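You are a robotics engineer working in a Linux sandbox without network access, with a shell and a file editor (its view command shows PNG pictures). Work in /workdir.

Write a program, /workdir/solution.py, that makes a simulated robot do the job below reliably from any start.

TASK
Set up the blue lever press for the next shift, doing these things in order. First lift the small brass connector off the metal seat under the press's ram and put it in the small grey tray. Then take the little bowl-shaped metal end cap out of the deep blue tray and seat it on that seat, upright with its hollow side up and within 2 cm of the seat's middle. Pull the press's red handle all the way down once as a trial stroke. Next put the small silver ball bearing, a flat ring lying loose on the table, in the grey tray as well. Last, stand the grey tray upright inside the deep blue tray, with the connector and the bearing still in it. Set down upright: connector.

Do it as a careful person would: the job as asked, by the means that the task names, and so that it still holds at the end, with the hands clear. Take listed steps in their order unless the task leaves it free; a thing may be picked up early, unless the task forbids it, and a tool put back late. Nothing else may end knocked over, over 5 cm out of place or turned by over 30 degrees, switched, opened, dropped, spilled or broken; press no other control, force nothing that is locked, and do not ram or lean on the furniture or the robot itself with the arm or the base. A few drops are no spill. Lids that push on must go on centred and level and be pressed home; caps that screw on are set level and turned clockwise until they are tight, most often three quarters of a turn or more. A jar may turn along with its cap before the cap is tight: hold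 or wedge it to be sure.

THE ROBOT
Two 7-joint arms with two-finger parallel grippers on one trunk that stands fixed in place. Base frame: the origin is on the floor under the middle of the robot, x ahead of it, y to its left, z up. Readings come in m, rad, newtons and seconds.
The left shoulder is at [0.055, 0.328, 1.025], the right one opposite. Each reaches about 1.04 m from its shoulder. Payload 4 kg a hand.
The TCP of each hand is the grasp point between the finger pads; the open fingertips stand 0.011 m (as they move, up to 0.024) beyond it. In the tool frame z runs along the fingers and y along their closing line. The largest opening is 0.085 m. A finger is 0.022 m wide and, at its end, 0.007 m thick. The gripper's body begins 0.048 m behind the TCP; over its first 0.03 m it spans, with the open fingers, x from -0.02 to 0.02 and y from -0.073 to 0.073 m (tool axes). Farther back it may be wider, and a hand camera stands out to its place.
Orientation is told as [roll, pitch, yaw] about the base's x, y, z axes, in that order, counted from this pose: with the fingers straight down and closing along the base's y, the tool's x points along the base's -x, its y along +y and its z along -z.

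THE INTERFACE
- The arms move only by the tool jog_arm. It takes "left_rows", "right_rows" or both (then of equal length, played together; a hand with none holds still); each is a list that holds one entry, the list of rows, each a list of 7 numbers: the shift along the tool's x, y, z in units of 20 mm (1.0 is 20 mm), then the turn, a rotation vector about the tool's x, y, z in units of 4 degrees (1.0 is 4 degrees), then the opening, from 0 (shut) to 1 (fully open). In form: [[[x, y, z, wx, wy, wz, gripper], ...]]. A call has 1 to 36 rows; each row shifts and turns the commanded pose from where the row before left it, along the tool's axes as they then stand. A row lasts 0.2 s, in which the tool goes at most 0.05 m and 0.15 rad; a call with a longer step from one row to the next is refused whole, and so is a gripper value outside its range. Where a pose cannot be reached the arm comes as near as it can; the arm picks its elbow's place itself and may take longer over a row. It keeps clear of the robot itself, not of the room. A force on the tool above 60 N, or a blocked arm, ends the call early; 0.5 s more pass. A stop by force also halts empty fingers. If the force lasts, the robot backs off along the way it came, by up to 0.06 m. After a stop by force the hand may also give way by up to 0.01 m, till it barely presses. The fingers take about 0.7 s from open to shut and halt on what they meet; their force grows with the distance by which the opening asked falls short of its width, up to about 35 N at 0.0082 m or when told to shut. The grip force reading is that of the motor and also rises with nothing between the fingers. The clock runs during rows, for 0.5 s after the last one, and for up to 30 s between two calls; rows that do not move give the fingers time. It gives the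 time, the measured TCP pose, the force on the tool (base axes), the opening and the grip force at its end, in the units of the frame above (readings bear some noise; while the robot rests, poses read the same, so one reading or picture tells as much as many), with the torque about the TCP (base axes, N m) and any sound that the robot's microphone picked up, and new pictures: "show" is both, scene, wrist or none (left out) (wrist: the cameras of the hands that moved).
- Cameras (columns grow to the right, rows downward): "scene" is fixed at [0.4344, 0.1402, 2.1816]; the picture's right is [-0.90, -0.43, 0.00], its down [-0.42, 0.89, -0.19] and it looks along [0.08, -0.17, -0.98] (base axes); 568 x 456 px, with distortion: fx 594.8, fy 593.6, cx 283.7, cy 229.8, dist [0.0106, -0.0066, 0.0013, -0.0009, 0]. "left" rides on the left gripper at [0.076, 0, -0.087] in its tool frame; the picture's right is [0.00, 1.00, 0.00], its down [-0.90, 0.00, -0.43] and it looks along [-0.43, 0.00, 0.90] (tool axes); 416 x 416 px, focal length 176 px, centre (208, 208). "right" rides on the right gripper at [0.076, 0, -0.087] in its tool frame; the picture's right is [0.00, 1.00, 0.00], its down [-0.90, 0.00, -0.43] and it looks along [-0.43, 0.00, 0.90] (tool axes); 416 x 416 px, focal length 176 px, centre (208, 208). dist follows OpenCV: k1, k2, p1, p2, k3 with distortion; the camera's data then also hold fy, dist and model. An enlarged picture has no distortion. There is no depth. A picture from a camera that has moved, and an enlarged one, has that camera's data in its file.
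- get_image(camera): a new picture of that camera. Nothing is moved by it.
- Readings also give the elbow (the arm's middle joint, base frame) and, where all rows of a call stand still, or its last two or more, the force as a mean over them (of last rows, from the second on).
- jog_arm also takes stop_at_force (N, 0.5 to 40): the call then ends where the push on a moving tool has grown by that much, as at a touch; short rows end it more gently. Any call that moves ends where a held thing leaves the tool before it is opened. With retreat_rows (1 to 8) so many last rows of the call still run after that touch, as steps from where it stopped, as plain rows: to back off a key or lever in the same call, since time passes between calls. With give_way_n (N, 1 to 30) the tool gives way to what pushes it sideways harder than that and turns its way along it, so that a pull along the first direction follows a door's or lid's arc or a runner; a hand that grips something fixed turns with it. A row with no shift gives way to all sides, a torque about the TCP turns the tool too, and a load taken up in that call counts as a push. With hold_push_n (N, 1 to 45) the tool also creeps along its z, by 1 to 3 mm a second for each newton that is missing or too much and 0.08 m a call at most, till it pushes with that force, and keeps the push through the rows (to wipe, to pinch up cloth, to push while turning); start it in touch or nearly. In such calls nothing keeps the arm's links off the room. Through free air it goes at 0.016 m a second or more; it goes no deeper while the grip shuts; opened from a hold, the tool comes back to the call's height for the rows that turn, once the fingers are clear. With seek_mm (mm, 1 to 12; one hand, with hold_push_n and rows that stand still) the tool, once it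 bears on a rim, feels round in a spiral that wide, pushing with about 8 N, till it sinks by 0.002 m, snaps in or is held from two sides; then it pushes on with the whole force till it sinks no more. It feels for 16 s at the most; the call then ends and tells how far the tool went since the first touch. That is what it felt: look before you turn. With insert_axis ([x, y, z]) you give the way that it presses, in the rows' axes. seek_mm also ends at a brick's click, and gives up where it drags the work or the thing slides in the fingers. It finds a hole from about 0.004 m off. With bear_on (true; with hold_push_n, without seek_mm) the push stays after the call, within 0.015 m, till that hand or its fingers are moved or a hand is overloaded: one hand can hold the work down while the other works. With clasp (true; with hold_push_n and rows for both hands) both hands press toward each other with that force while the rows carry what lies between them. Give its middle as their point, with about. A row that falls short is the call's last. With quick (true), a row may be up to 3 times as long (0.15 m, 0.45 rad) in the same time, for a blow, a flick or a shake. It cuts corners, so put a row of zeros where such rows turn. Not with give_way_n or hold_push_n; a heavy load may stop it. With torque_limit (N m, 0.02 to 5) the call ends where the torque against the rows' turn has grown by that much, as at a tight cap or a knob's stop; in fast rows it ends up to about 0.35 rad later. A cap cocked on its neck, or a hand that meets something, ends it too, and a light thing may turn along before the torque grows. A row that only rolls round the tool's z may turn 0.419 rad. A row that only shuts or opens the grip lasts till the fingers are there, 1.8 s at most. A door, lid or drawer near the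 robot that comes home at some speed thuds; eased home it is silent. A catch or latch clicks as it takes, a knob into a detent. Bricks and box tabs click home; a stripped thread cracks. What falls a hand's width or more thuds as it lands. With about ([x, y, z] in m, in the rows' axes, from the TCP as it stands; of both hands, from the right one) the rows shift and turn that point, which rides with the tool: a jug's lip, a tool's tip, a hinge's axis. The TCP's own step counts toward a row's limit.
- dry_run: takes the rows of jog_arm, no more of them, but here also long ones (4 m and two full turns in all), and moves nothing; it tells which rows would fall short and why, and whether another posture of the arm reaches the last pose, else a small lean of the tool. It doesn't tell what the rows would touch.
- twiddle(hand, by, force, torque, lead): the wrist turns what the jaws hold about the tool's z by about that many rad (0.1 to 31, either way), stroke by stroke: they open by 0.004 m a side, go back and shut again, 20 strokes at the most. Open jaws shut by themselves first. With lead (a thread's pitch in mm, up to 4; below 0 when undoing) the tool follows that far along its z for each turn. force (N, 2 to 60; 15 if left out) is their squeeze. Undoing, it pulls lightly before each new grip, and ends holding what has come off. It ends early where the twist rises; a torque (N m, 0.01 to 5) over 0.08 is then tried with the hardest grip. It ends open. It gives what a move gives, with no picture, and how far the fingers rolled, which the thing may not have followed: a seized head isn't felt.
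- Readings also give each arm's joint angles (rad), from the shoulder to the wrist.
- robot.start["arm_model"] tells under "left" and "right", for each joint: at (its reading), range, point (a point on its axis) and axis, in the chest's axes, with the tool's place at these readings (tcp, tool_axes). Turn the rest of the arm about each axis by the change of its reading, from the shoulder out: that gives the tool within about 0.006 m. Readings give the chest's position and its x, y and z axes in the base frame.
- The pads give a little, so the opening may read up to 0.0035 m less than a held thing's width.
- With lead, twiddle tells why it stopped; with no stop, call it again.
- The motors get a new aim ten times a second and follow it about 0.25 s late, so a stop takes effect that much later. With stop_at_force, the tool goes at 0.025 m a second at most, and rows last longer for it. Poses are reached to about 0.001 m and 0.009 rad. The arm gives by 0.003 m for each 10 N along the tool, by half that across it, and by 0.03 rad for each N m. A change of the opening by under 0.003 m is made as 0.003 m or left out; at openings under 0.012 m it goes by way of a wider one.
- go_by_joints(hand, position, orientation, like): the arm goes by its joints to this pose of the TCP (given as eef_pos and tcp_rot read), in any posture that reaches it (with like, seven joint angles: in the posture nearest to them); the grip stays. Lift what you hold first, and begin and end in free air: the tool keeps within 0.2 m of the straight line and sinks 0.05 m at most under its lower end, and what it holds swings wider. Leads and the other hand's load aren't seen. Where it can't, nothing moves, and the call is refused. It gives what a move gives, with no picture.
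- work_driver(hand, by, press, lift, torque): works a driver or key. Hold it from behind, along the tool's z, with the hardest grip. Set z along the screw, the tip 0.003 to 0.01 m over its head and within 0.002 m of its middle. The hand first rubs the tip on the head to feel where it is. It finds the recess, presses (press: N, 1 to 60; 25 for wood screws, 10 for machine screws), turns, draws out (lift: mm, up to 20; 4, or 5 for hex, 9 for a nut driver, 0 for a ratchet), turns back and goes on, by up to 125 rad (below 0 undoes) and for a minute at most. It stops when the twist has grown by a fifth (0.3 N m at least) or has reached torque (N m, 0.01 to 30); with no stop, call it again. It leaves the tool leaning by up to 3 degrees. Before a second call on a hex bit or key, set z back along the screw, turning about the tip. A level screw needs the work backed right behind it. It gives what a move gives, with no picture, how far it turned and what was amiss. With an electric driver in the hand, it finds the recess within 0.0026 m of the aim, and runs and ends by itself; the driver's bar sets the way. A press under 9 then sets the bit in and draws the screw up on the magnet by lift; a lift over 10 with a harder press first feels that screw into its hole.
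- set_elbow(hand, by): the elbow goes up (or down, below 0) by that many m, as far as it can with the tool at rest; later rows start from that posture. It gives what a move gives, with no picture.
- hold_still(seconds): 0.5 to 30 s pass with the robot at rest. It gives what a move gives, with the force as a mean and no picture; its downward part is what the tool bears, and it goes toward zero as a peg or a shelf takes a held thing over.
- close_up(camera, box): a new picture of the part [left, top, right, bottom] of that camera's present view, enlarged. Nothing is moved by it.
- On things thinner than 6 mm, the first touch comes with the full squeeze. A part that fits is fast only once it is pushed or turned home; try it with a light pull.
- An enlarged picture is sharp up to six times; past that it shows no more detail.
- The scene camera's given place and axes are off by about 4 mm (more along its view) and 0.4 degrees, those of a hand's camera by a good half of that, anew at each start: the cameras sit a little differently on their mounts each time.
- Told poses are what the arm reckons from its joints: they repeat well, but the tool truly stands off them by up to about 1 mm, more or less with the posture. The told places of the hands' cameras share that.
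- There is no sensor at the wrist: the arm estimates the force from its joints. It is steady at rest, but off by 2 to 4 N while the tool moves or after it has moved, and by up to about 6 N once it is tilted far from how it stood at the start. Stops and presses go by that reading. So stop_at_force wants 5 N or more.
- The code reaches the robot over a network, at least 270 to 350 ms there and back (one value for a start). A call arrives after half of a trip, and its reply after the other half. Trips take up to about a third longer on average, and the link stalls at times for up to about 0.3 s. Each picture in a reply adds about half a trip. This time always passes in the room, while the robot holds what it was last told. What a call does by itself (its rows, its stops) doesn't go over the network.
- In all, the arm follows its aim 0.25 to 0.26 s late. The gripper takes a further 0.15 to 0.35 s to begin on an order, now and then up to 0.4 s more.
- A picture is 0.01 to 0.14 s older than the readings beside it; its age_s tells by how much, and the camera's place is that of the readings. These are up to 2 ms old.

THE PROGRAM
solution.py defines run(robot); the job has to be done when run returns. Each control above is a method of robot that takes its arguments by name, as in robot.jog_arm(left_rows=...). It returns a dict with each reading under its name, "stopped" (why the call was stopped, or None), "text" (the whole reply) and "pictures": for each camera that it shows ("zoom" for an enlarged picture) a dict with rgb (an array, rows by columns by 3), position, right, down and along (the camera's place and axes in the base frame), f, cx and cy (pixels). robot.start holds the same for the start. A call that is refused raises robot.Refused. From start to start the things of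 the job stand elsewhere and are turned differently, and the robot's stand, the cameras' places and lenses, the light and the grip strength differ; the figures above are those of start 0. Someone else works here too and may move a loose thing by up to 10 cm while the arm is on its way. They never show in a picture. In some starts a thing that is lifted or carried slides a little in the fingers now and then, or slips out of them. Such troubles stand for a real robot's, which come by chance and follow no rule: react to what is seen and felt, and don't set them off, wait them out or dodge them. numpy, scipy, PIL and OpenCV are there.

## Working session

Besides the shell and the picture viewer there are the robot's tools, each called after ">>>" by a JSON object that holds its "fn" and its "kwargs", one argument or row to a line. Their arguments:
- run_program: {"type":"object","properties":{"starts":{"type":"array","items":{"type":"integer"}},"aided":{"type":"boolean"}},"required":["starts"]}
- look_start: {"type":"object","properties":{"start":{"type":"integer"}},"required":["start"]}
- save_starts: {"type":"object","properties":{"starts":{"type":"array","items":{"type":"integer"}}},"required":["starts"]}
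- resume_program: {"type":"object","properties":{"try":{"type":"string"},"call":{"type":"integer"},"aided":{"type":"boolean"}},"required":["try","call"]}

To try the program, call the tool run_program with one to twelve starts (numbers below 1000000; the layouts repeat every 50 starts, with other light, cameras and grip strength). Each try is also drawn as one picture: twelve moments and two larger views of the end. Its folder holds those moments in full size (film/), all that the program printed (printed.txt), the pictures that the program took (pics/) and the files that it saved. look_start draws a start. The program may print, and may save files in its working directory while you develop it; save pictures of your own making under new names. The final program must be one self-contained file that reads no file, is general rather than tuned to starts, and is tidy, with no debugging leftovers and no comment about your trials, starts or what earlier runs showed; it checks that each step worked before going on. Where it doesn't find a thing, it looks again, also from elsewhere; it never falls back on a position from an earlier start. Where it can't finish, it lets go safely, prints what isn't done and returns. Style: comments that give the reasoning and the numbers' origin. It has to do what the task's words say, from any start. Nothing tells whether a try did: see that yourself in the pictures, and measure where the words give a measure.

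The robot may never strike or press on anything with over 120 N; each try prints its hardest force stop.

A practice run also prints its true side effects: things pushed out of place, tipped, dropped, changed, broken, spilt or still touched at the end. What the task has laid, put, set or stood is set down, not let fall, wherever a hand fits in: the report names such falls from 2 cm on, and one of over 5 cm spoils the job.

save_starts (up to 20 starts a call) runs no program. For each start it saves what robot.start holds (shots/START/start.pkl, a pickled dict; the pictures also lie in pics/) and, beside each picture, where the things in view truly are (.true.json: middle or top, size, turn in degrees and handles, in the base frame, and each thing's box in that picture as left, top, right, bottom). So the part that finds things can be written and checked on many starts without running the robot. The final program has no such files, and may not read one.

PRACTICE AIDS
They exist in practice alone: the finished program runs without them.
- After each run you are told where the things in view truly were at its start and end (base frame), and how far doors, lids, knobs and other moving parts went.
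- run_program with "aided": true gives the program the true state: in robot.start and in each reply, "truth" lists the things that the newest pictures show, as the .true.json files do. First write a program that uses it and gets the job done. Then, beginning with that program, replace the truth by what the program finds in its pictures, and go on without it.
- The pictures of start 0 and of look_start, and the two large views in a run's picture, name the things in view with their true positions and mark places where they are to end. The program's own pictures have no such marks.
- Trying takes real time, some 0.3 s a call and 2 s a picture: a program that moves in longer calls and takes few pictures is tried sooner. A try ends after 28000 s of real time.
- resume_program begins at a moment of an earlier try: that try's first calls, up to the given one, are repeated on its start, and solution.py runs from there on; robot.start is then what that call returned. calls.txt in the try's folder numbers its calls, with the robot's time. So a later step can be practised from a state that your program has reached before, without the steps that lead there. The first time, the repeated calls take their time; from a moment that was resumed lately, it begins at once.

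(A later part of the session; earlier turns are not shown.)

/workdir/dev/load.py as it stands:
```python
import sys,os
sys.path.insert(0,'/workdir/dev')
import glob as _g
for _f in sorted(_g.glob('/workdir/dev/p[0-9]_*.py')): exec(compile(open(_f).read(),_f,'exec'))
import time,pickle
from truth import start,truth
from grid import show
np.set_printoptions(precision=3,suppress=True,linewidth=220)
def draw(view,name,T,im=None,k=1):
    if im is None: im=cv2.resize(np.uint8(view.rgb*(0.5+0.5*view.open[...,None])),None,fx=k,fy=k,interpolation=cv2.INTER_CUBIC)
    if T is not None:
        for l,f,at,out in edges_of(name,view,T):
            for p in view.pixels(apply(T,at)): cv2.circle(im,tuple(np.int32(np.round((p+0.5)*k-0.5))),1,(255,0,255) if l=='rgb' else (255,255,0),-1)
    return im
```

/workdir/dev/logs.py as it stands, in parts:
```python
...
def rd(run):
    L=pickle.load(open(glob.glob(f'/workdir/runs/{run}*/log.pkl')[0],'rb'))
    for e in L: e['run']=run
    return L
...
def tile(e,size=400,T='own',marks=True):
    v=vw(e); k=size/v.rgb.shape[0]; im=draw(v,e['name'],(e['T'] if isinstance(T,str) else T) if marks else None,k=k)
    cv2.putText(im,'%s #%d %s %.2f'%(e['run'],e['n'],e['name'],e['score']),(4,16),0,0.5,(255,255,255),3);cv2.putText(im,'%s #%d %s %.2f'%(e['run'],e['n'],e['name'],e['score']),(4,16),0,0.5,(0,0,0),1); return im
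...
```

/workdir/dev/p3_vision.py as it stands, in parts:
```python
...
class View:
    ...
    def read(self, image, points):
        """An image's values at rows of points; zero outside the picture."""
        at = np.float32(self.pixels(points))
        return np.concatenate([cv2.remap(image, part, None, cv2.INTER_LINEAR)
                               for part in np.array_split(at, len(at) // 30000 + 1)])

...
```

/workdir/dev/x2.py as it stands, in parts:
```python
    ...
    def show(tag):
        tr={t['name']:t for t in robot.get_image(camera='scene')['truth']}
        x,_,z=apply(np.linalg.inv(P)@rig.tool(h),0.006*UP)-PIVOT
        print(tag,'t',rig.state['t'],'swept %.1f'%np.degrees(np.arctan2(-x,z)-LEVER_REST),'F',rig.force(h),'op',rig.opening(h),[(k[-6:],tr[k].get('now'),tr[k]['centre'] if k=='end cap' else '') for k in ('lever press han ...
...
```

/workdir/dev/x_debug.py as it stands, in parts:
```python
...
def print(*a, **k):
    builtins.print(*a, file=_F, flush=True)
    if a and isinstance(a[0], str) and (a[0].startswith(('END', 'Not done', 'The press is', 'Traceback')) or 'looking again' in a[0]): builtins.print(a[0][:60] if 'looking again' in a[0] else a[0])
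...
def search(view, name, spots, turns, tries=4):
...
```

```bash
cd /workdir && grep -n "take bearing" runs/022_start13/dbg.txt | head -2; awk '/take bearing/{n++} n==1' runs/022_start13/dbg.txt | cut -c1-170; echo; sed -n '/take connector/,/take cap/p' runs/022_start13/dbg.txt | grep -v "see blue\|see grey" | cut -c1-165 | head -90
```

```text
203:#343 t758 [1538s] take bearing w22 right lean 0d cost 3.4 final True
214:#371 t827 [1651s] take bearing w22 right lean 0d cost 3.4 final True
#343 t758 [1538s] take bearing w22 right lean 0d cost 3.4 final True
   #357 t798 see bearing   rightz s0.70 v1.00 [ 0.6444 -0.1452  0.75  ] err   0.4  -0.2 dz 0
   #361 t804 see bearing   rightz s0.08 v0.04 [ 0.5597 -0.2344  0.757 ] err -84.3 -89.4 dz 7
the bearing is not where it was; looking again
#361 t804 [1609s] withdraw 
#362 t808 [1614s] find bearing
   #363 t808 see bearing   scenez s0.00 v0.00 [ 0.6053 -0.1738  0.75  ] err -38.7 -28.8 dz 0
#363 t808 [1615s] hunt bearing
   #370 t827 see bearing   scenez s0.72 v1.00 [ 0.6447 -0.1447  0.75  ] err   0.7   0.3 dz 0
   #370 t827 see bearing   scenez s0.11 v0.42 [ 0.6915 -0.327   0.79  ] err  47.5 -182.0 dz 40
   #371 t827 see bearing   scenez s0.72 v1.00 [ 0.6445 -0.1446  0.75  ] err   0.5   0.4 dz 0

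#28 t79 [224s] take connector w11 right lean 60u cost 2.8 final True
   #36 t106 see connector rightz s0.55 v1.00 [ 0.8213 -0.2836  0.81  ] err   1.3  -0.6 dz 0
   #36 t106 see connector rightz s0.30 v1.00 [ 0.8148 -0.2768  0.8225] err  -5.2   6.2 (fallen model) dz 12
   #39 t112 see connector rightz s0.58 v1.00 [ 0.8206 -0.2833  0.81  ] err   0.6  -0.3 dz 0
   #40 t115 jog_arm right [0.8163, -0.2781, 0.8535] F [1.2, -1.2, 1.2] op 0.032 
   #41 t116 jog_arm right [0.8157, -0.2781, 0.8434] F [1.3, -1.9, 2.0] op 0.032 
   #42 shut: 0.0116 [ 2.7 -2.2  4. ]
#43 t120 [279s] put connector w11 right lean 60u cost 2.8 final True
   #44 t122 jog_arm right [0.7633, -0.2085, 0.8667] F [1.7, -2.1, 0.5] op 0.0 stopped in row 7 (right hand): the held thing left the tool; the commanded pose is now 
the right hand was stopped: stopped in row 7 (right hand): the held thing left the tool; the commanded pose is now the measured one; looking again
#44 t122 [283s] withdraw 
#46 t125 [288s] find connector
#47 t125 [289s] hunt connector
   #54 t143 see connector scenez s0.59 v1.00 [ 0.791 -0.242  0.79 ] err   0.0   0.0 dz 0
   #54 t143 see connector scenez s0.29 v1.00 [ 0.7859 -0.2415  0.8025] err  -5.1   0.5 (fallen model) dz 12
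   #55 t143 see connector scenez s0.58 v1.00 [ 0.7911 -0.242   0.79  ] err   0.1   0.0 dz 0
#55 t143 [327s] take connector w11 right lean 30u cost 0.8 final True
   #60 t156 see connector rightz s0.62 v1.00 [ 0.7919 -0.2421  0.79  ] err   0.9  -0.1 dz 0
   #63 t163 see connector rightz s0.69 v1.00 [ 0.7913 -0.2417  0.79  ] err   0.3   0.3 dz 0
   #64 t166 jog_arm right [0.7844, -0.2415, 0.84] F [-4.2, -1.3, 7.1] op 0.032 
   #65 t168 jog_arm right [0.7845, -0.2417, 0.839] F [-2.3, -0.8, 3.4] op 0.032 stopped in row 4 (right hand): the force on the tool changed by as much as was asked;
   #66 t170 jog_arm right [0.7846, -0.2404, 0.8389] F [0.2, -0.2, 2.6] op 0.0316 stopped in row 4 (right hand): the force on the tool changed by as much as was asked
the fingers met something on the way to the connector; looking again
#66 t170 [372s] withdraw 
#67 t174 [379s] find connector
   #68 t174 see connector scenez s0.59 v1.00 [ 0.7911 -0.2419  0.79  ] err   0.1   0.1 dz 0
#68 t174 [383s] take connector w11 right lean 20d cost 1.0 final True
   #73 t186 see connector rightz s0.59 v1.00 [ 0.7911 -0.2427  0.79  ] err   0.1  -0.7 dz 0
   #76 t193 see connector rightz s0.57 v1.00 [ 0.7908 -0.2426  0.79  ] err  -0.2  -0.6 dz 0
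   #77 t196 jog_arm right [0.7862, -0.2428, 0.8384] F [-0.1, -0.1, 1.3] op 0.032 
   #78 t198 jog_arm right [0.7864, -0.2419, 0.8378] F [0.2, -0.6, 3.3] op 0.032 stopped in row 4 (right hand): the force on the tool changed by as much as was asked;
   #79 t200 jog_arm right [0.7864, -0.2417, 0.8379] F [0.4, -0.7, 0.9] op 0.032 stopped in row 4 (right hand): the force on the tool changed by as much as was asked;
the fingers met something on the way to the connector; looking again
#79 t200 [432s] withdraw 
#80 t202 [436s] find connector
   #81 t202 see connector scenez s0.00 v0.00 [ 0.7787 -0.2448  0.79  ] err -12.3  -2.8 dz 0
#81 t202 [438s] hunt connector
   #86 t211 see connector scenez s0.59 v1.00 [ 0.791 -0.242  0.79 ] err   0.0   0.0 dz 0
   #86 t211 see connector scenez s0.29 v1.00 [ 0.7859 -0.2415  0.8025] err  -5.1   0.5 (fallen model) dz 12
   #87 t211 see connector scenez s0.58 v1.00 [ 0.7911 -0.242   0.79  ] err   0.1   0.0 dz 0
#87 t211 [460s] take connector w11 right lean 20d cost 1.3 final True
   #93 t225 see connector rightz s0.55 v1.00 [ 0.791 -0.242  0.79 ] err  -0.0  -0.0 dz 0
   #96 t230 see connector rightz s0.55 v1.00 [ 0.7907 -0.242   0.79  ] err  -0.3  -0.0 dz 0
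   #97 t233 jog_arm right [0.7882, -0.2389, 0.8381] F [1.7, 0.2, 1.3] op 0.032 
   #98 t235 jog_arm right [0.7882, -0.2392, 0.8286] F [1.5, -1.1, 1.9] op 0.032 
   #99 shut: 0.0116 [ 1.2 -0.9  3.3]
#100 t238 [505s] put connector w11 right lean 20d cost 1.3 final True
   #101 t242 jog_arm right [0.711, -0.1295, 0.8672] F [1.2, 0.2, 0.4] op 0.0 stopped in row 12 (right hand): the held thing left the tool; the commanded pose is now 
the right hand was stopped: stopped in row 12 (right hand): the held thing left the tool; the commanded pose is now the measured one; looking again
#101 t242 [513s] withdraw 
#102 t243 [516s] find connector
#103 t243 [517s] hunt connector
   #107 t250 see connector scenez s0.52 v1.00 [ 0.7279 -0.1534  0.75  ] err  -0.1   0.6 dz 0
   #107 t250 see connector scenez s0.29 v1.00 [ 0.7294 -0.1468  0.7625] err   1.4   7.2 (fallen model) dz 12
   #108 t250 see connector scenez s0.52 v1.00 [ 0.7282 -0.1534  0.75  ] err   0.2   0.6 dz 0
#108 t250 [536s] take connector w11 right lean 20u cost 0.7 final True
   #113 t263 see connector rightz s0.55 v1.00 [ 0.7283 -0.1534  0.75  ] err   0.3   0.6 dz 0
   #116 t268 see connector rightz s0.48 v1.00 [ 0.7281 -0.1533  0.75  ] err   0.1   0.7 dz 0
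   #116 t268 see connector rightz s0.30 v0.78 [ 0.7251 -0.1488  0.7625] err  -2.9   5.2 (fallen model) dz 12
   #117 t272 jog_arm right [0.7262, -0.1575, 0.7987] F [0.6, -0.5, 2.7] op 0.032 
   #118 t273 jog_arm right [0.7261, -0.1572, 0.7885] F [-0.3, -0.7, 2.6] op 0.032 
   #119 shut: 0.0120 [ 1.2 -0.8  3.2]
#120 t277 [582s] put connector w11 right lean 20u cost 0.7 final True
   #121 t281 jog_arm right [0.6609, -0.0604, 0.8749] F [1.3, -0.8, 1.5] op 0.0 heard: thud stopped in row 15 (right hand): the held thing left the tool; the commande
the right hand was stopped: stopped in row 15 (right hand): the held thing left the tool; the commanded pose is now the measured one; looking again
#121 t281 [591s] withdraw 
#122 t282 [594s] find connector
#123 t282 [596s] hunt connector
   #127 t290 see connector scenez s0.30 v1.00 [ 0.6807 -0.0578  0.75  ] err  -6.3  -5.8 TILT 103 dz 10
   #127 t290 see connector scenez s0.52 v1.00 [ 0.6781 -0.0659  0.7625] err  -8.9 -13.9 TILT 103 (fallen model) dz 22
   #128 t290 see connector scenez s0.21 v1.00 [ 0.683  -0.0587  0.75  ] err  -4.0  -6.7 TILT 103 dz 10
   #128 t290 see connector scenez s0.50 v1.00 [ 0.6778 -0.0659  0.7625] err  -9.2 -13.9 TILT 103 (fallen model) dz 22
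#128 t290 [620s] take connector w38 left lean 103d cost 7.9 final False
   #133 t306 see connector leftz  s0.21 v1.00 [ 0.6839 -0.0563  0.75  ] err  -3.1  -4.3 TILT 103 dz 10
   #133 t306 see connector leftz  s0.50 v1.00 [ 0.6786 -0.066   0.7625] err  -8.4 -14.0 TILT 103 (fallen model) dz 22
   #136 t311 see connector leftz  s0.21 v1.00 [ 0.6838 -0.0613  0.75  ] err  -3.2  -9.3 TILT 103 dz 10
   #136 t311 see connector leftz  s0.49 v1.00 [ 0.6786 -0.0655  0.7625] err  -8.4 -13.5 TILT 103 (fallen model) dz 22
   #137 t314 jog_arm left [0.6806, -0.0474, 0.7846] F [1.1, 0.2, 0.2] op 0.0524 
   #138 t316 jog_arm left [0.681, -0.0471, 0.7742] F [1.0, 0.9, -0.2] op 0.0524 
   #139 shut: 0.0372 [1.  1.2 3.6]
#140 t320 [674s] put connector w38 left lean 103d cost 7.9 final False
   #144 t331 jog_arm left [0.7016, 0.2391, 0.7916] F [1.1, 1.1, 0.0] op 0.0128 stopped in row 7 (left hand): the force on the tool changed by as much as was asked; t
   #145 t333 jog_arm left [0.7024, 0.2388, 0.7918] F [0.6, 0.6, 0.0] op 0.0128 stopped in row 4 (left hand): the force on the tool changed by as much as was asked; t
something is in the way of the connector; looking again
#145 t333 [711s] withdraw 
#147 t337 [719s] find connector
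#148 t337 [720s] hunt connector
#160 t344 [750s] peek [0.7014 0.2224 0.75  ]
   #164 t360 see connector left   s0.37 v1.00 [0.7015 0.2445 0.75  ] err  -0.5  -6.5 TILT 103 dz 10
   #164 t360 see connector left   s0.54 v1.00 [0.6976 0.2349 0.7625] err  -4.4 -16.1 TILT 103 (fallen model) dz 22
```

```bash
cd /workdir && sed -n '/take bearing/,$p' runs/022_start17/dbg.txt | cut -c1-170 | head -50; echo ======; sed -n '/take connector/,$p' runs/022_start29/dbg.txt | cut -c1-170 | head -50; cat dev/logs.py
```

```text
#170 t409 [919s] take bearing w22 right lean 10d cost 7.9 final False
   #179 t436 see bearing   rightz s0.70 v1.00 [ 0.7608 -0.1191  0.75  ] err  -1.2   2.9 dz 0
   #182 t442 see bearing   rightz s0.66 v1.00 [ 0.7603 -0.1189  0.75  ] err  -1.7   3.1 dz 0
   #183 t445 jog_arm right [0.7549, -0.1139, 0.7869] F [-2.0, 0.9, 0.0] op 0.042 
   #184 t447 jog_arm right [0.7548, -0.1139, 0.7768] F [-1.5, 2.4, -1.7] op 0.042 
   #185 t448 jog_arm right [0.755, -0.1127, 0.7792] F [-1.0, 1.5, 0.7] op 0.0 stopped in row 1 (right hand): the held thing left the tool; the commanded pose is now the m
   #185 shut: 0.0000 [-1.   1.5  0.7]
the grip on the bearing missed; looking again
#185 t448 [987s] withdraw 
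#187 t452 [993s] find bearing
   #188 t452 see bearing   scenez s0.00 v0.00 [ 0.7212 -0.1535  0.75  ] err -36.8 -26.5 dz 0
#188 t452 [995s] hunt bearing
   #193 t462 see bearing   scenez s0.72 v1.00 [ 0.7562 -0.1249  0.75  ] err  -1.8   2.1 dz 0
   #193 t462 see bearing   scenez s0.21 v0.44 [ 0.8071 -0.2367  0.79  ] err  49.1 -109.7 dz 40
   #194 t462 see bearing   scenez s0.71 v1.00 [ 0.7562 -0.1247  0.75  ] err  -1.8   2.3 dz 0
#194 t462 [1019s] take bearing w22 left lean 30u cost 9.1 final False
   #199 t477 see bearing   leftz  s0.72 v1.00 [ 0.7573 -0.1262  0.75  ] err  -0.7   0.8 dz 0
   #202 t482 see bearing   leftz  s0.76 v1.00 [ 0.7573 -0.1259  0.75  ] err  -0.7   1.1 dz 0
   #203 t485 jog_arm left [0.75, -0.1187, 0.7873] F [-1.8, -0.4, 0.9] op 0.042 
   #204 t487 jog_arm left [0.7498, -0.1187, 0.7777] F [-1.2, 1.5, 1.9] op 0.042 
   #205 shut: 0.0000 [-1.   0.   6.6]
the grip on the bearing missed; looking again
#205 t489 [1060s] withdraw 
#208 t494 [1070s] find bearing
   #209 t494 see bearing   scenez s0.00 v0.00 [ 0.7167 -0.1485  0.75  ] err -49.3 -24.5 dz 0
   #209 t494 see bearing   scenez s0.00 v0.00 [ 0.7409 -0.1634  0.79  ] err -25.1 -39.4 dz 40
#209 t494 [1072s] hunt bearing
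   #213 t503 see bearing   scenez s0.73 v0.98 [ 0.7645 -0.1219  0.75  ] err  -1.5   2.1 dz 0
   #213 t503 see bearing   scenez s0.20 v0.42 [ 0.8067 -0.2366  0.79  ] err  40.7 -112.6 dz 40
   #214 t503 see bearing   scenez s0.72 v1.00 [ 0.7645 -0.1217  0.75  ] err  -1.5   2.3 dz 0
#214 t503 [1102s] take grey w17 left lean 40u cost 5.4 final False
   #223 t535 see grey      leftz  s0.60 v0.75 [0.8373 0.264  0.75  ] err  -1.7   0.0 yaw 0.1 dz 0
   #226 t540 see grey      leftz  s0.55 v0.71 [0.8375 0.2636 0.75  ] err  -1.5  -0.4 yaw 0.2 dz 0
   #227 t543 jog_arm left [0.7707, 0.3007, 0.8156] F [0.6, -1.1, -2.4] op 0.0361 
   #228 t545 jog_arm left [0.7709, 0.3008, 0.8056] F [0.6, -0.1, -2.0] op 0.0361 
   #229 shut: 0.0171 [ 0.6  0.5 -1.9]
#230 t548 [1166s] put grey w17 left lean 40u cost 5.4 final False
   #234 t556 jog_arm left [0.658, 0.2036, 0.8149] F [1.0, 0.2, -3.3] op 0.0168 
   #235 t559 jog_arm left [0.6587, 0.2036, 0.8054] F [0.2, -2.4, 0.0] op 0.0168 stopped in row 9 (left hand): the force on the tool changed by as much as was asked; the c
   #239 t565 see grey      leftz  s0.71 v0.81 [0.7187 0.1571 0.75  ] err  -2.3   0.1 yaw -0.7 dz 0
   #240 t565 see connector leftz  s0.31 v0.30 [0.7174 0.1584 0.757 ] err  -3.6   1.4 dz 0
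no way to move the bearing was found; looking again
#240 t565 [1216s] withdraw 
#240 t565 [1216s] find bearing
   #241 t565 see bearing   scenez s0.72 v1.00 [ 0.7645 -0.1218  0.75  ] err  -1.5   2.2 dz 0
no way to move the bearing was found; looking again
#241 t565 [1238s] withdraw 
#241 t565 [1238s] find bearing
   #242 t565 see bearing   scenez s0.72 v1.00 [ 0.7645 -0.1218  0.75  ] err  -1.5   2.2 dz 0
no way to move the bearing was found; looking again
======
#56 t121 [272s] take connector w11 right lean 50u cost 2.7 final True
   #67 t146 see connector rightz s0.56 v1.00 [ 0.8828 -0.2148  0.81  ] err   1.8   1.2 dz 0
   #70 t151 see connector rightz s0.63 v1.00 [ 0.8824 -0.2149  0.81  ] err   1.4   1.1 dz 0
   #70 t151 see connector rightz s0.26 v0.85 [ 0.8801 -0.2208  0.8225] err  -0.9  -4.8 (fallen model) dz 12
   #71 t154 jog_arm right [0.8755, -0.2135, 0.8567] F [-1.1, 0.8, 0.0] op 0.0324 
   #72 t156 jog_arm right [0.8753, -0.2144, 0.8469] F [-0.8, 0.0, 0.7] op 0.0324 
   #73 shut: 0.0112 [-0.9  0.8  1. ]
#74 t159 [343s] put connector w11 right lean 50u cost 2.7 final True
   #78 t168 see grey      rightz s0.64 v0.53 [0.6827 0.2159 0.75  ] err  -0.3   1.9 yaw 0.5 dz 0
   #80 t172 jog_arm right [0.6786, 0.2101, 0.8155] F [0.7, -1.6, 0.8] op 0.0 stopped in row 5 (right hand): the held thing left the tool; the commanded pose is now the me
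the right hand was stopped: stopped in row 5 (right hand): the held thing left the tool; the commanded pose is now the measured one; looking again
#80 t172 [382s] withdraw 
#82 t175 [389s] find connector
#83 t175 [391s] hunt connector
   #88 t186 see connector scenez s0.28 v1.00 [0.671  0.2604 0.757 ] err  -8.0  -8.6 TILT 104 dz 6
   #88 t186 see connector scenez s0.49 v1.00 [0.6725 0.2557 0.7695] err  -6.5 -13.3 TILT 104 (fallen model) dz 18
   #89 t186 see connector scenez s0.22 v1.00 [0.6727 0.2606 0.757 ] err  -6.3  -8.4 TILT 104 dz 6
   #89 t186 see connector scenez s0.49 v1.00 [0.6724 0.2555 0.7695] err  -6.6 -13.5 TILT 104 (fallen model) dz 18
#89 t186 [432s] take grey w17 left lean 0d cost 5.4 final False
   #94 t209 see grey      leftz  s0.64 v0.95 [0.6848 0.2131 0.75  ] err   1.8  -0.9 yaw 0.4 dz 0
   #97 t214 see grey      leftz  s0.58 v0.80 [0.6854 0.2127 0.75  ] err   2.4  -1.3 yaw 0.5 dz 0
   #98 t217 jog_arm left [0.6405, 0.1508, 0.8165] F [-1.7, 2.7, 1.5] op 0.036 
   #99 t218 jog_arm left [0.6402, 0.1498, 0.8072] F [-2.2, 2.4, 1.9] op 0.036 
   #100 shut: 0.0168 [-3.2  2.1  2.1]
#101 t222 [502s] put grey w17 left lean 0d cost 5.4 final False
   #105 t229 jog_arm left [0.5442, 0.0781, 0.8166] F [-0.4, 3.2, 1.0] op 0.0168 
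   #106 t231 jog_arm left [0.5443, 0.0783, 0.8072] F [-1.1, 2.8, 6.0] op 0.0168 
   #110 t238 see grey      leftz  s0.61 v0.93 [0.5985 0.1314 0.75  ] err   1.5  -1.6 yaw -0.0 dz 0
   #111 t238 see connector leftz  s0.15 v1.00 [0.5983 0.1798 0.757 ] err  -4.7  -7.2 TILT 104 dz 6
   #111 t238 see connector leftz  s0.49 v1.00 [0.5949 0.1723 0.7695] err  -8.1 -14.7 TILT 104 (fallen model) dz 18
no way to move the connector was found; looking again
#111 t238 [556s] withdraw 
#111 t238 [556s] find connector
#112 t238 [575s] hunt connector
   #116 t255 see connector scenez s0.24 v1.00 [0.597  0.1793 0.757 ] err  -6.0  -7.7 TILT 104 dz 6
   #116 t255 see connector scenez s0.50 v1.00 [0.5938 0.1756 0.7695] err  -9.2 -11.4 TILT 104 (fallen model) dz 18
   #117 t255 see connector scenez s0.21 v1.00 [0.6062 0.1969 0.757 ] err   3.2   9.9 TILT 104 dz 6
   #117 t255 see connector scenez s0.50 v1.00 [0.5937 0.1757 0.7695] err  -9.3 -11.3 TILT 104 (fallen model) dz 18
no way to move the connector was found; looking again
#117 t255 [606s] withdraw 
#117 t255 [606s] find connector
   #118 t255 see connector scenez s0.21 v1.00 [0.6063 0.1968 0.757 ] err   3.3   9.8 TILT 104 dz 6
   #118 t255 see connector scenez s0.50 v1.00 [0.5937 0.1757 0.7695] err  -9.3 -11.3 TILT 104 (fallen model) dz 18
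no way to move the connector was found; looking again
#118 t255 [638s] withdraw 
#118 t255 [638s] find connector
   #119 t255 see connector scenez s0.21 v1.00 [0.606  0.1969 0.757 ] err   3.0   9.9 TILT 104 dz 6
   #119 t255 see connector scenez s0.50 v1.00 [0.5937 0.1757 0.7695] err  -9.3 -11.3 TILT 104 (fallen model) dz 18
no way to move the connector was found; looking again
#119 t255 [670s] withdraw 
from load import *
import glob
def rd(run):
    L=pickle.load(open(glob.glob(f'/workdir/runs/{run}*/log.pkl')[0],'rb'))
    for e in L: e['run']=run
    return L
def vw(e):
    v=View.__new__(View); v.__dict__.update(e['view']); v.rgb=np.float32(cv2.imdecode(v.rgb,1)); v.open=cv2.imdecode(v.open,0); v.layers={}; return v
def tile(e,size=400,T='own',marks=True):
    v=vw(e); k=size/v.rgb.shape[0]; im=draw(v,e['name'],(e['T'] if isinstance(T,str) else T) if marks else None,k=k)
    cv2.putText(im,'%s #%d %s %.2f'%(e['run'],e['n'],e['name'],e['score']),(4,16),0,0.5,(255,255,255),3);cv2.putText(im,'%s #%d %s %.2f'%(e['run'],e['n'],e['name'],e['score']),(4,16),0,0.5,(0,0,0),1); return im
if __name__=='__main__':
    L=rd(sys.argv[1]); ns=set(map(int,sys.argv[2:]))
    show([tile(e) for e in L if e['n'] in ns and e['T'] is not None],4)
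```

```bash
cd /workdir/dev && python - <<'EOF'
from logs import *
t=[]
for run,ns in (('022_start13',(63,76,96,357,361)),('022_start17',(182,202,214)),('022_start29',(111,117))):
    L=rd(run); seen=set()
    for e in L:
        if e['n'] in ns and e['n'] not in seen and e['T'] is not None: seen.add(e['n']); t.append(tile(e,330,marks=e['n'] in(361,)))
t=[cv2.resize(i,(330,330)) for i in t]
show(t,4)
EOF
ls ../runs/022_start13/pics | sed -n '1,400p' | grep -E "^(35[5-9]|36[01])"
```

```text
(no output)
```

View /workdir/m.png

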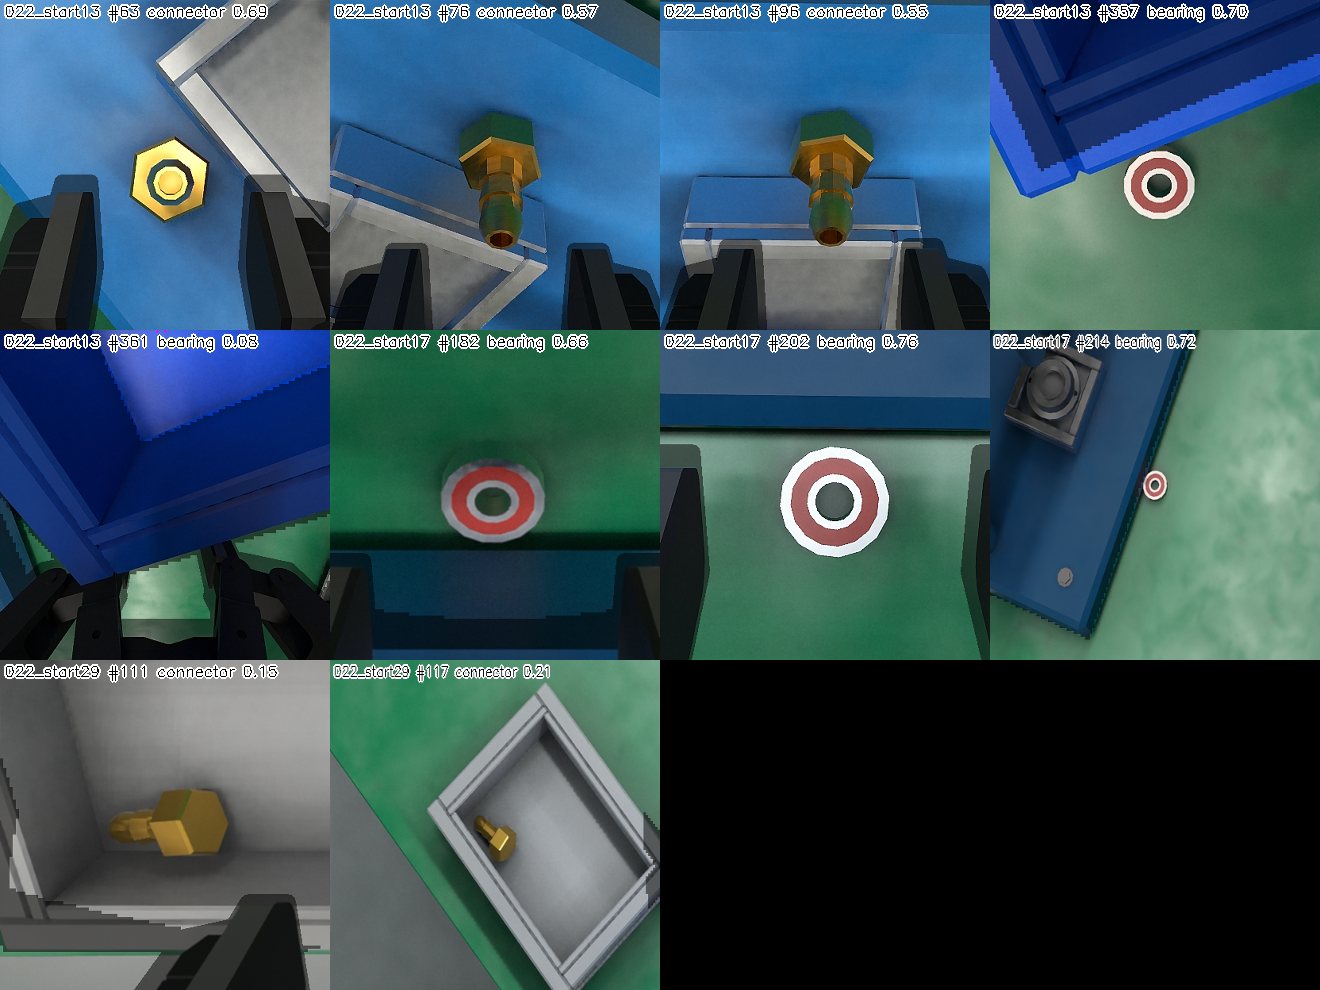

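```bash
cd /workdir && python - <<'EOF'
import glob,re
for d in sorted(glob.glob('runs/019*')+glob.glob('runs/02[12]*')):
    import os
    f=d+'/dbg.txt' if os.path.exists(d+'/dbg.txt') else d+'/printed.txt'
    L=open(f).read().split('\n'); out=[]
    for i,l in enumerate(L):
        m=re.match(r'#\d+ t(\d+) .* put (connector|cap|bearing) (w\d+ )?(\w+) lean (\w+) .*final (\w+)',l)
        if m and m[2]=='connector':
            z0=None
            for k in range(i-1,i-6,-1):
                j=re.search(r'jog_arm \w+ \[.*?, .*?, (.*?)\]',L[k])
                if j: z0=float(j[1]);break
            sh=re.search(r'shut: (\S+)',L[i-1]); zs=[]
            for k in range(i+1,len(L)):
                if L[k].startswith('#'): break
                j=re.search(r't(\d+) jog_arm \w+ \[.*?, .*?, (.*?)\].* op (\S+)(.*)',L[k])
                if j: zs.append((float(j[2]),j[3],'SLIP' if 'left the tool' in j[4] else '',int(j[1])-int(m[1])))
            if z0 and zs: out.append('%s sh%s z0 %.4f -> %.4f op%s %s %ds d=%.1f'%(m[5],sh and sh[1],z0,*zs[-1],((zs[-1][0]-(.757 if m[6]=='True' else .75))-(z0-.81))*1e3))
    print(d[5:],' | '.join(out)[:200])
EOF
```

```text
019_start10 60u sh0.0117 z0 0.8430 -> 0.7920 op0.0117  15s d=2.0
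019_start11 60u sh0.0112 z0 0.8434 -> 0.7841 op0.0112  18s d=0.7 | 10u sh0.0115 z0 0.7878 -> 0.7947 op0.0115  14s d=59.9
019_start12 55u sh0.0117 z0 0.8456 -> 0.7925 op0.0117  19s d=-0.1
019_start13 60u sh0.0116 z0 0.8442 -> 0.8592 op0.0 SLIP 4s d=68.0 | 123u sh0.0240 z0 0.7802 -> 0.7804 op0.024  14s d=60.2 | 63u sh0.0112 z0 0.7773 -> 0.7845 op0.0112  20s d=67.2 | 10u sh0.0120 z0 0.7870 -> 0.7951
019_start14 60u sh0.0112 z0 0.8441 -> 0.7910 op0.0112  15s d=-0.1
019_start15 60u sh0.0116 z0 0.8438 -> 0.7904 op0.0116  15s d=-0.4
019_start16 60u sh0.0115 z0 0.8437 -> 0.7906 op0.0115  14s d=-0.1
019_start17 0d sh0.0115 z0 0.7930 -> 0.7939 op0.0115  11s d=53.9
019_start6 60u sh0.0115 z0 0.8435 -> 0.7903 op0.0115  18s d=-0.2
019_start7 60u sh0.0116 z0 0.8434 -> 0.7907 op0.0116  14s d=0.3
019_start8 60u sh0.0115 z0 0.8438 -> 0.7907 op0.0115  17s d=-0.1
019_start9 50u sh0.0115 z0 0.8465 -> 0.7936 op0.0115  18s d=0.1
021_start13 60u sh0.0116 z0 0.8441 -> 0.7911 op0.0116  16s d=0.0
021_start18 60u sh0.0115 z0 0.8441 -> 0.7911 op0.0115  15s d=0.0
021_start19 60u sh0.0118 z0 0.8433 -> 0.7908 op0.0118  16s d=0.5
021_start20 60u sh0.0115 z0 0.8423 -> 0.7902 op0.0115  15s d=0.9
021_start21 60u sh0.0116 z0 0.8429 -> 0.7905 op0.0116  17s d=0.6
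021_start22 55u sh0.0116 z0 0.8453 -> 0.7914 op0.0116  14s d=-0.9
021_start23 60u sh0.0116 z0 0.8430 -> 0.7905 op0.0116  16s d=0.5
021_start24 60u sh0.0116 z0 0.8439 -> 0.7906 op0.0112  16s d=-0.3
021_start25 55u sh0.0116 z0 0.8445 -> 0.7916 op0.0116  18s d=0.1
021_start26 60u sh0.0118 z0 0.8437 -> 0.7905 op0.0118  14s d=-0.2
021_start27 60u sh0.0115 z0 0.8434 -> 0.7911 op0.0115  17s d=0.7
021_start28 60u sh0.0115 z0 0.8436 -> 0.7913 op0.0115  14s d=0.7
022_start13 60u sh0.0116 z0 0.8434 -> 0.8667 op0.0 SLIP 2s d=76.3 | 20d sh0.0116 z0 0.8286 -> 0.8672 op0.0 SLIP 4s d=91.6 | 20u sh0.0120 z0 0.7885 -> 0.8749 op0.0 SLIP 4s d=139.4 | 103d sh0.0372 z0 0.7742 -> 0.79
022_start15 60u sh0.0116 z0 0.8438 -> 0.7901 op0.0116  15s d=-0.7
022_start16 60u sh0.0115 z0 0.8431 -> 0.7910 op0.0115  14s d=0.9
022_start17 50u sh0.0120 z0 0.7857 -> 0.7932 op0.012  22s d=60.5
022_start21 60u sh0.0116 z0 0.8436 -> 0.7906 op0.0116  17s d=0.0
022_start23 60u sh0.0116 z0 0.8434 -> 0.7905 op0.0116  15s d=0.1
022_start25 55u sh0.0116 z0 0.8451 -> 0.7917 op0.0116  18s d=-0.4
022_start28 60u sh0.0115 z0 0.8441 -> 0.7908 op0.0115  15s d=-0.3
022_start29 50u sh0.0112 z0 0.8469 -> 0.8155 op0.0 SLIP 13s d=21.6
022_start6 60u sh0.0115 z0 0.8431 -> 0.7904 op0.0115  19s d=0.3
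022_start8 60u sh0.0115 z0 0.8432 -> 0.7907 op0.0115  16s d=0.5
022_start9 30u sh0.0115 z0 0.7877 -> 0.7963 op0.0115  22s d=61.6
```

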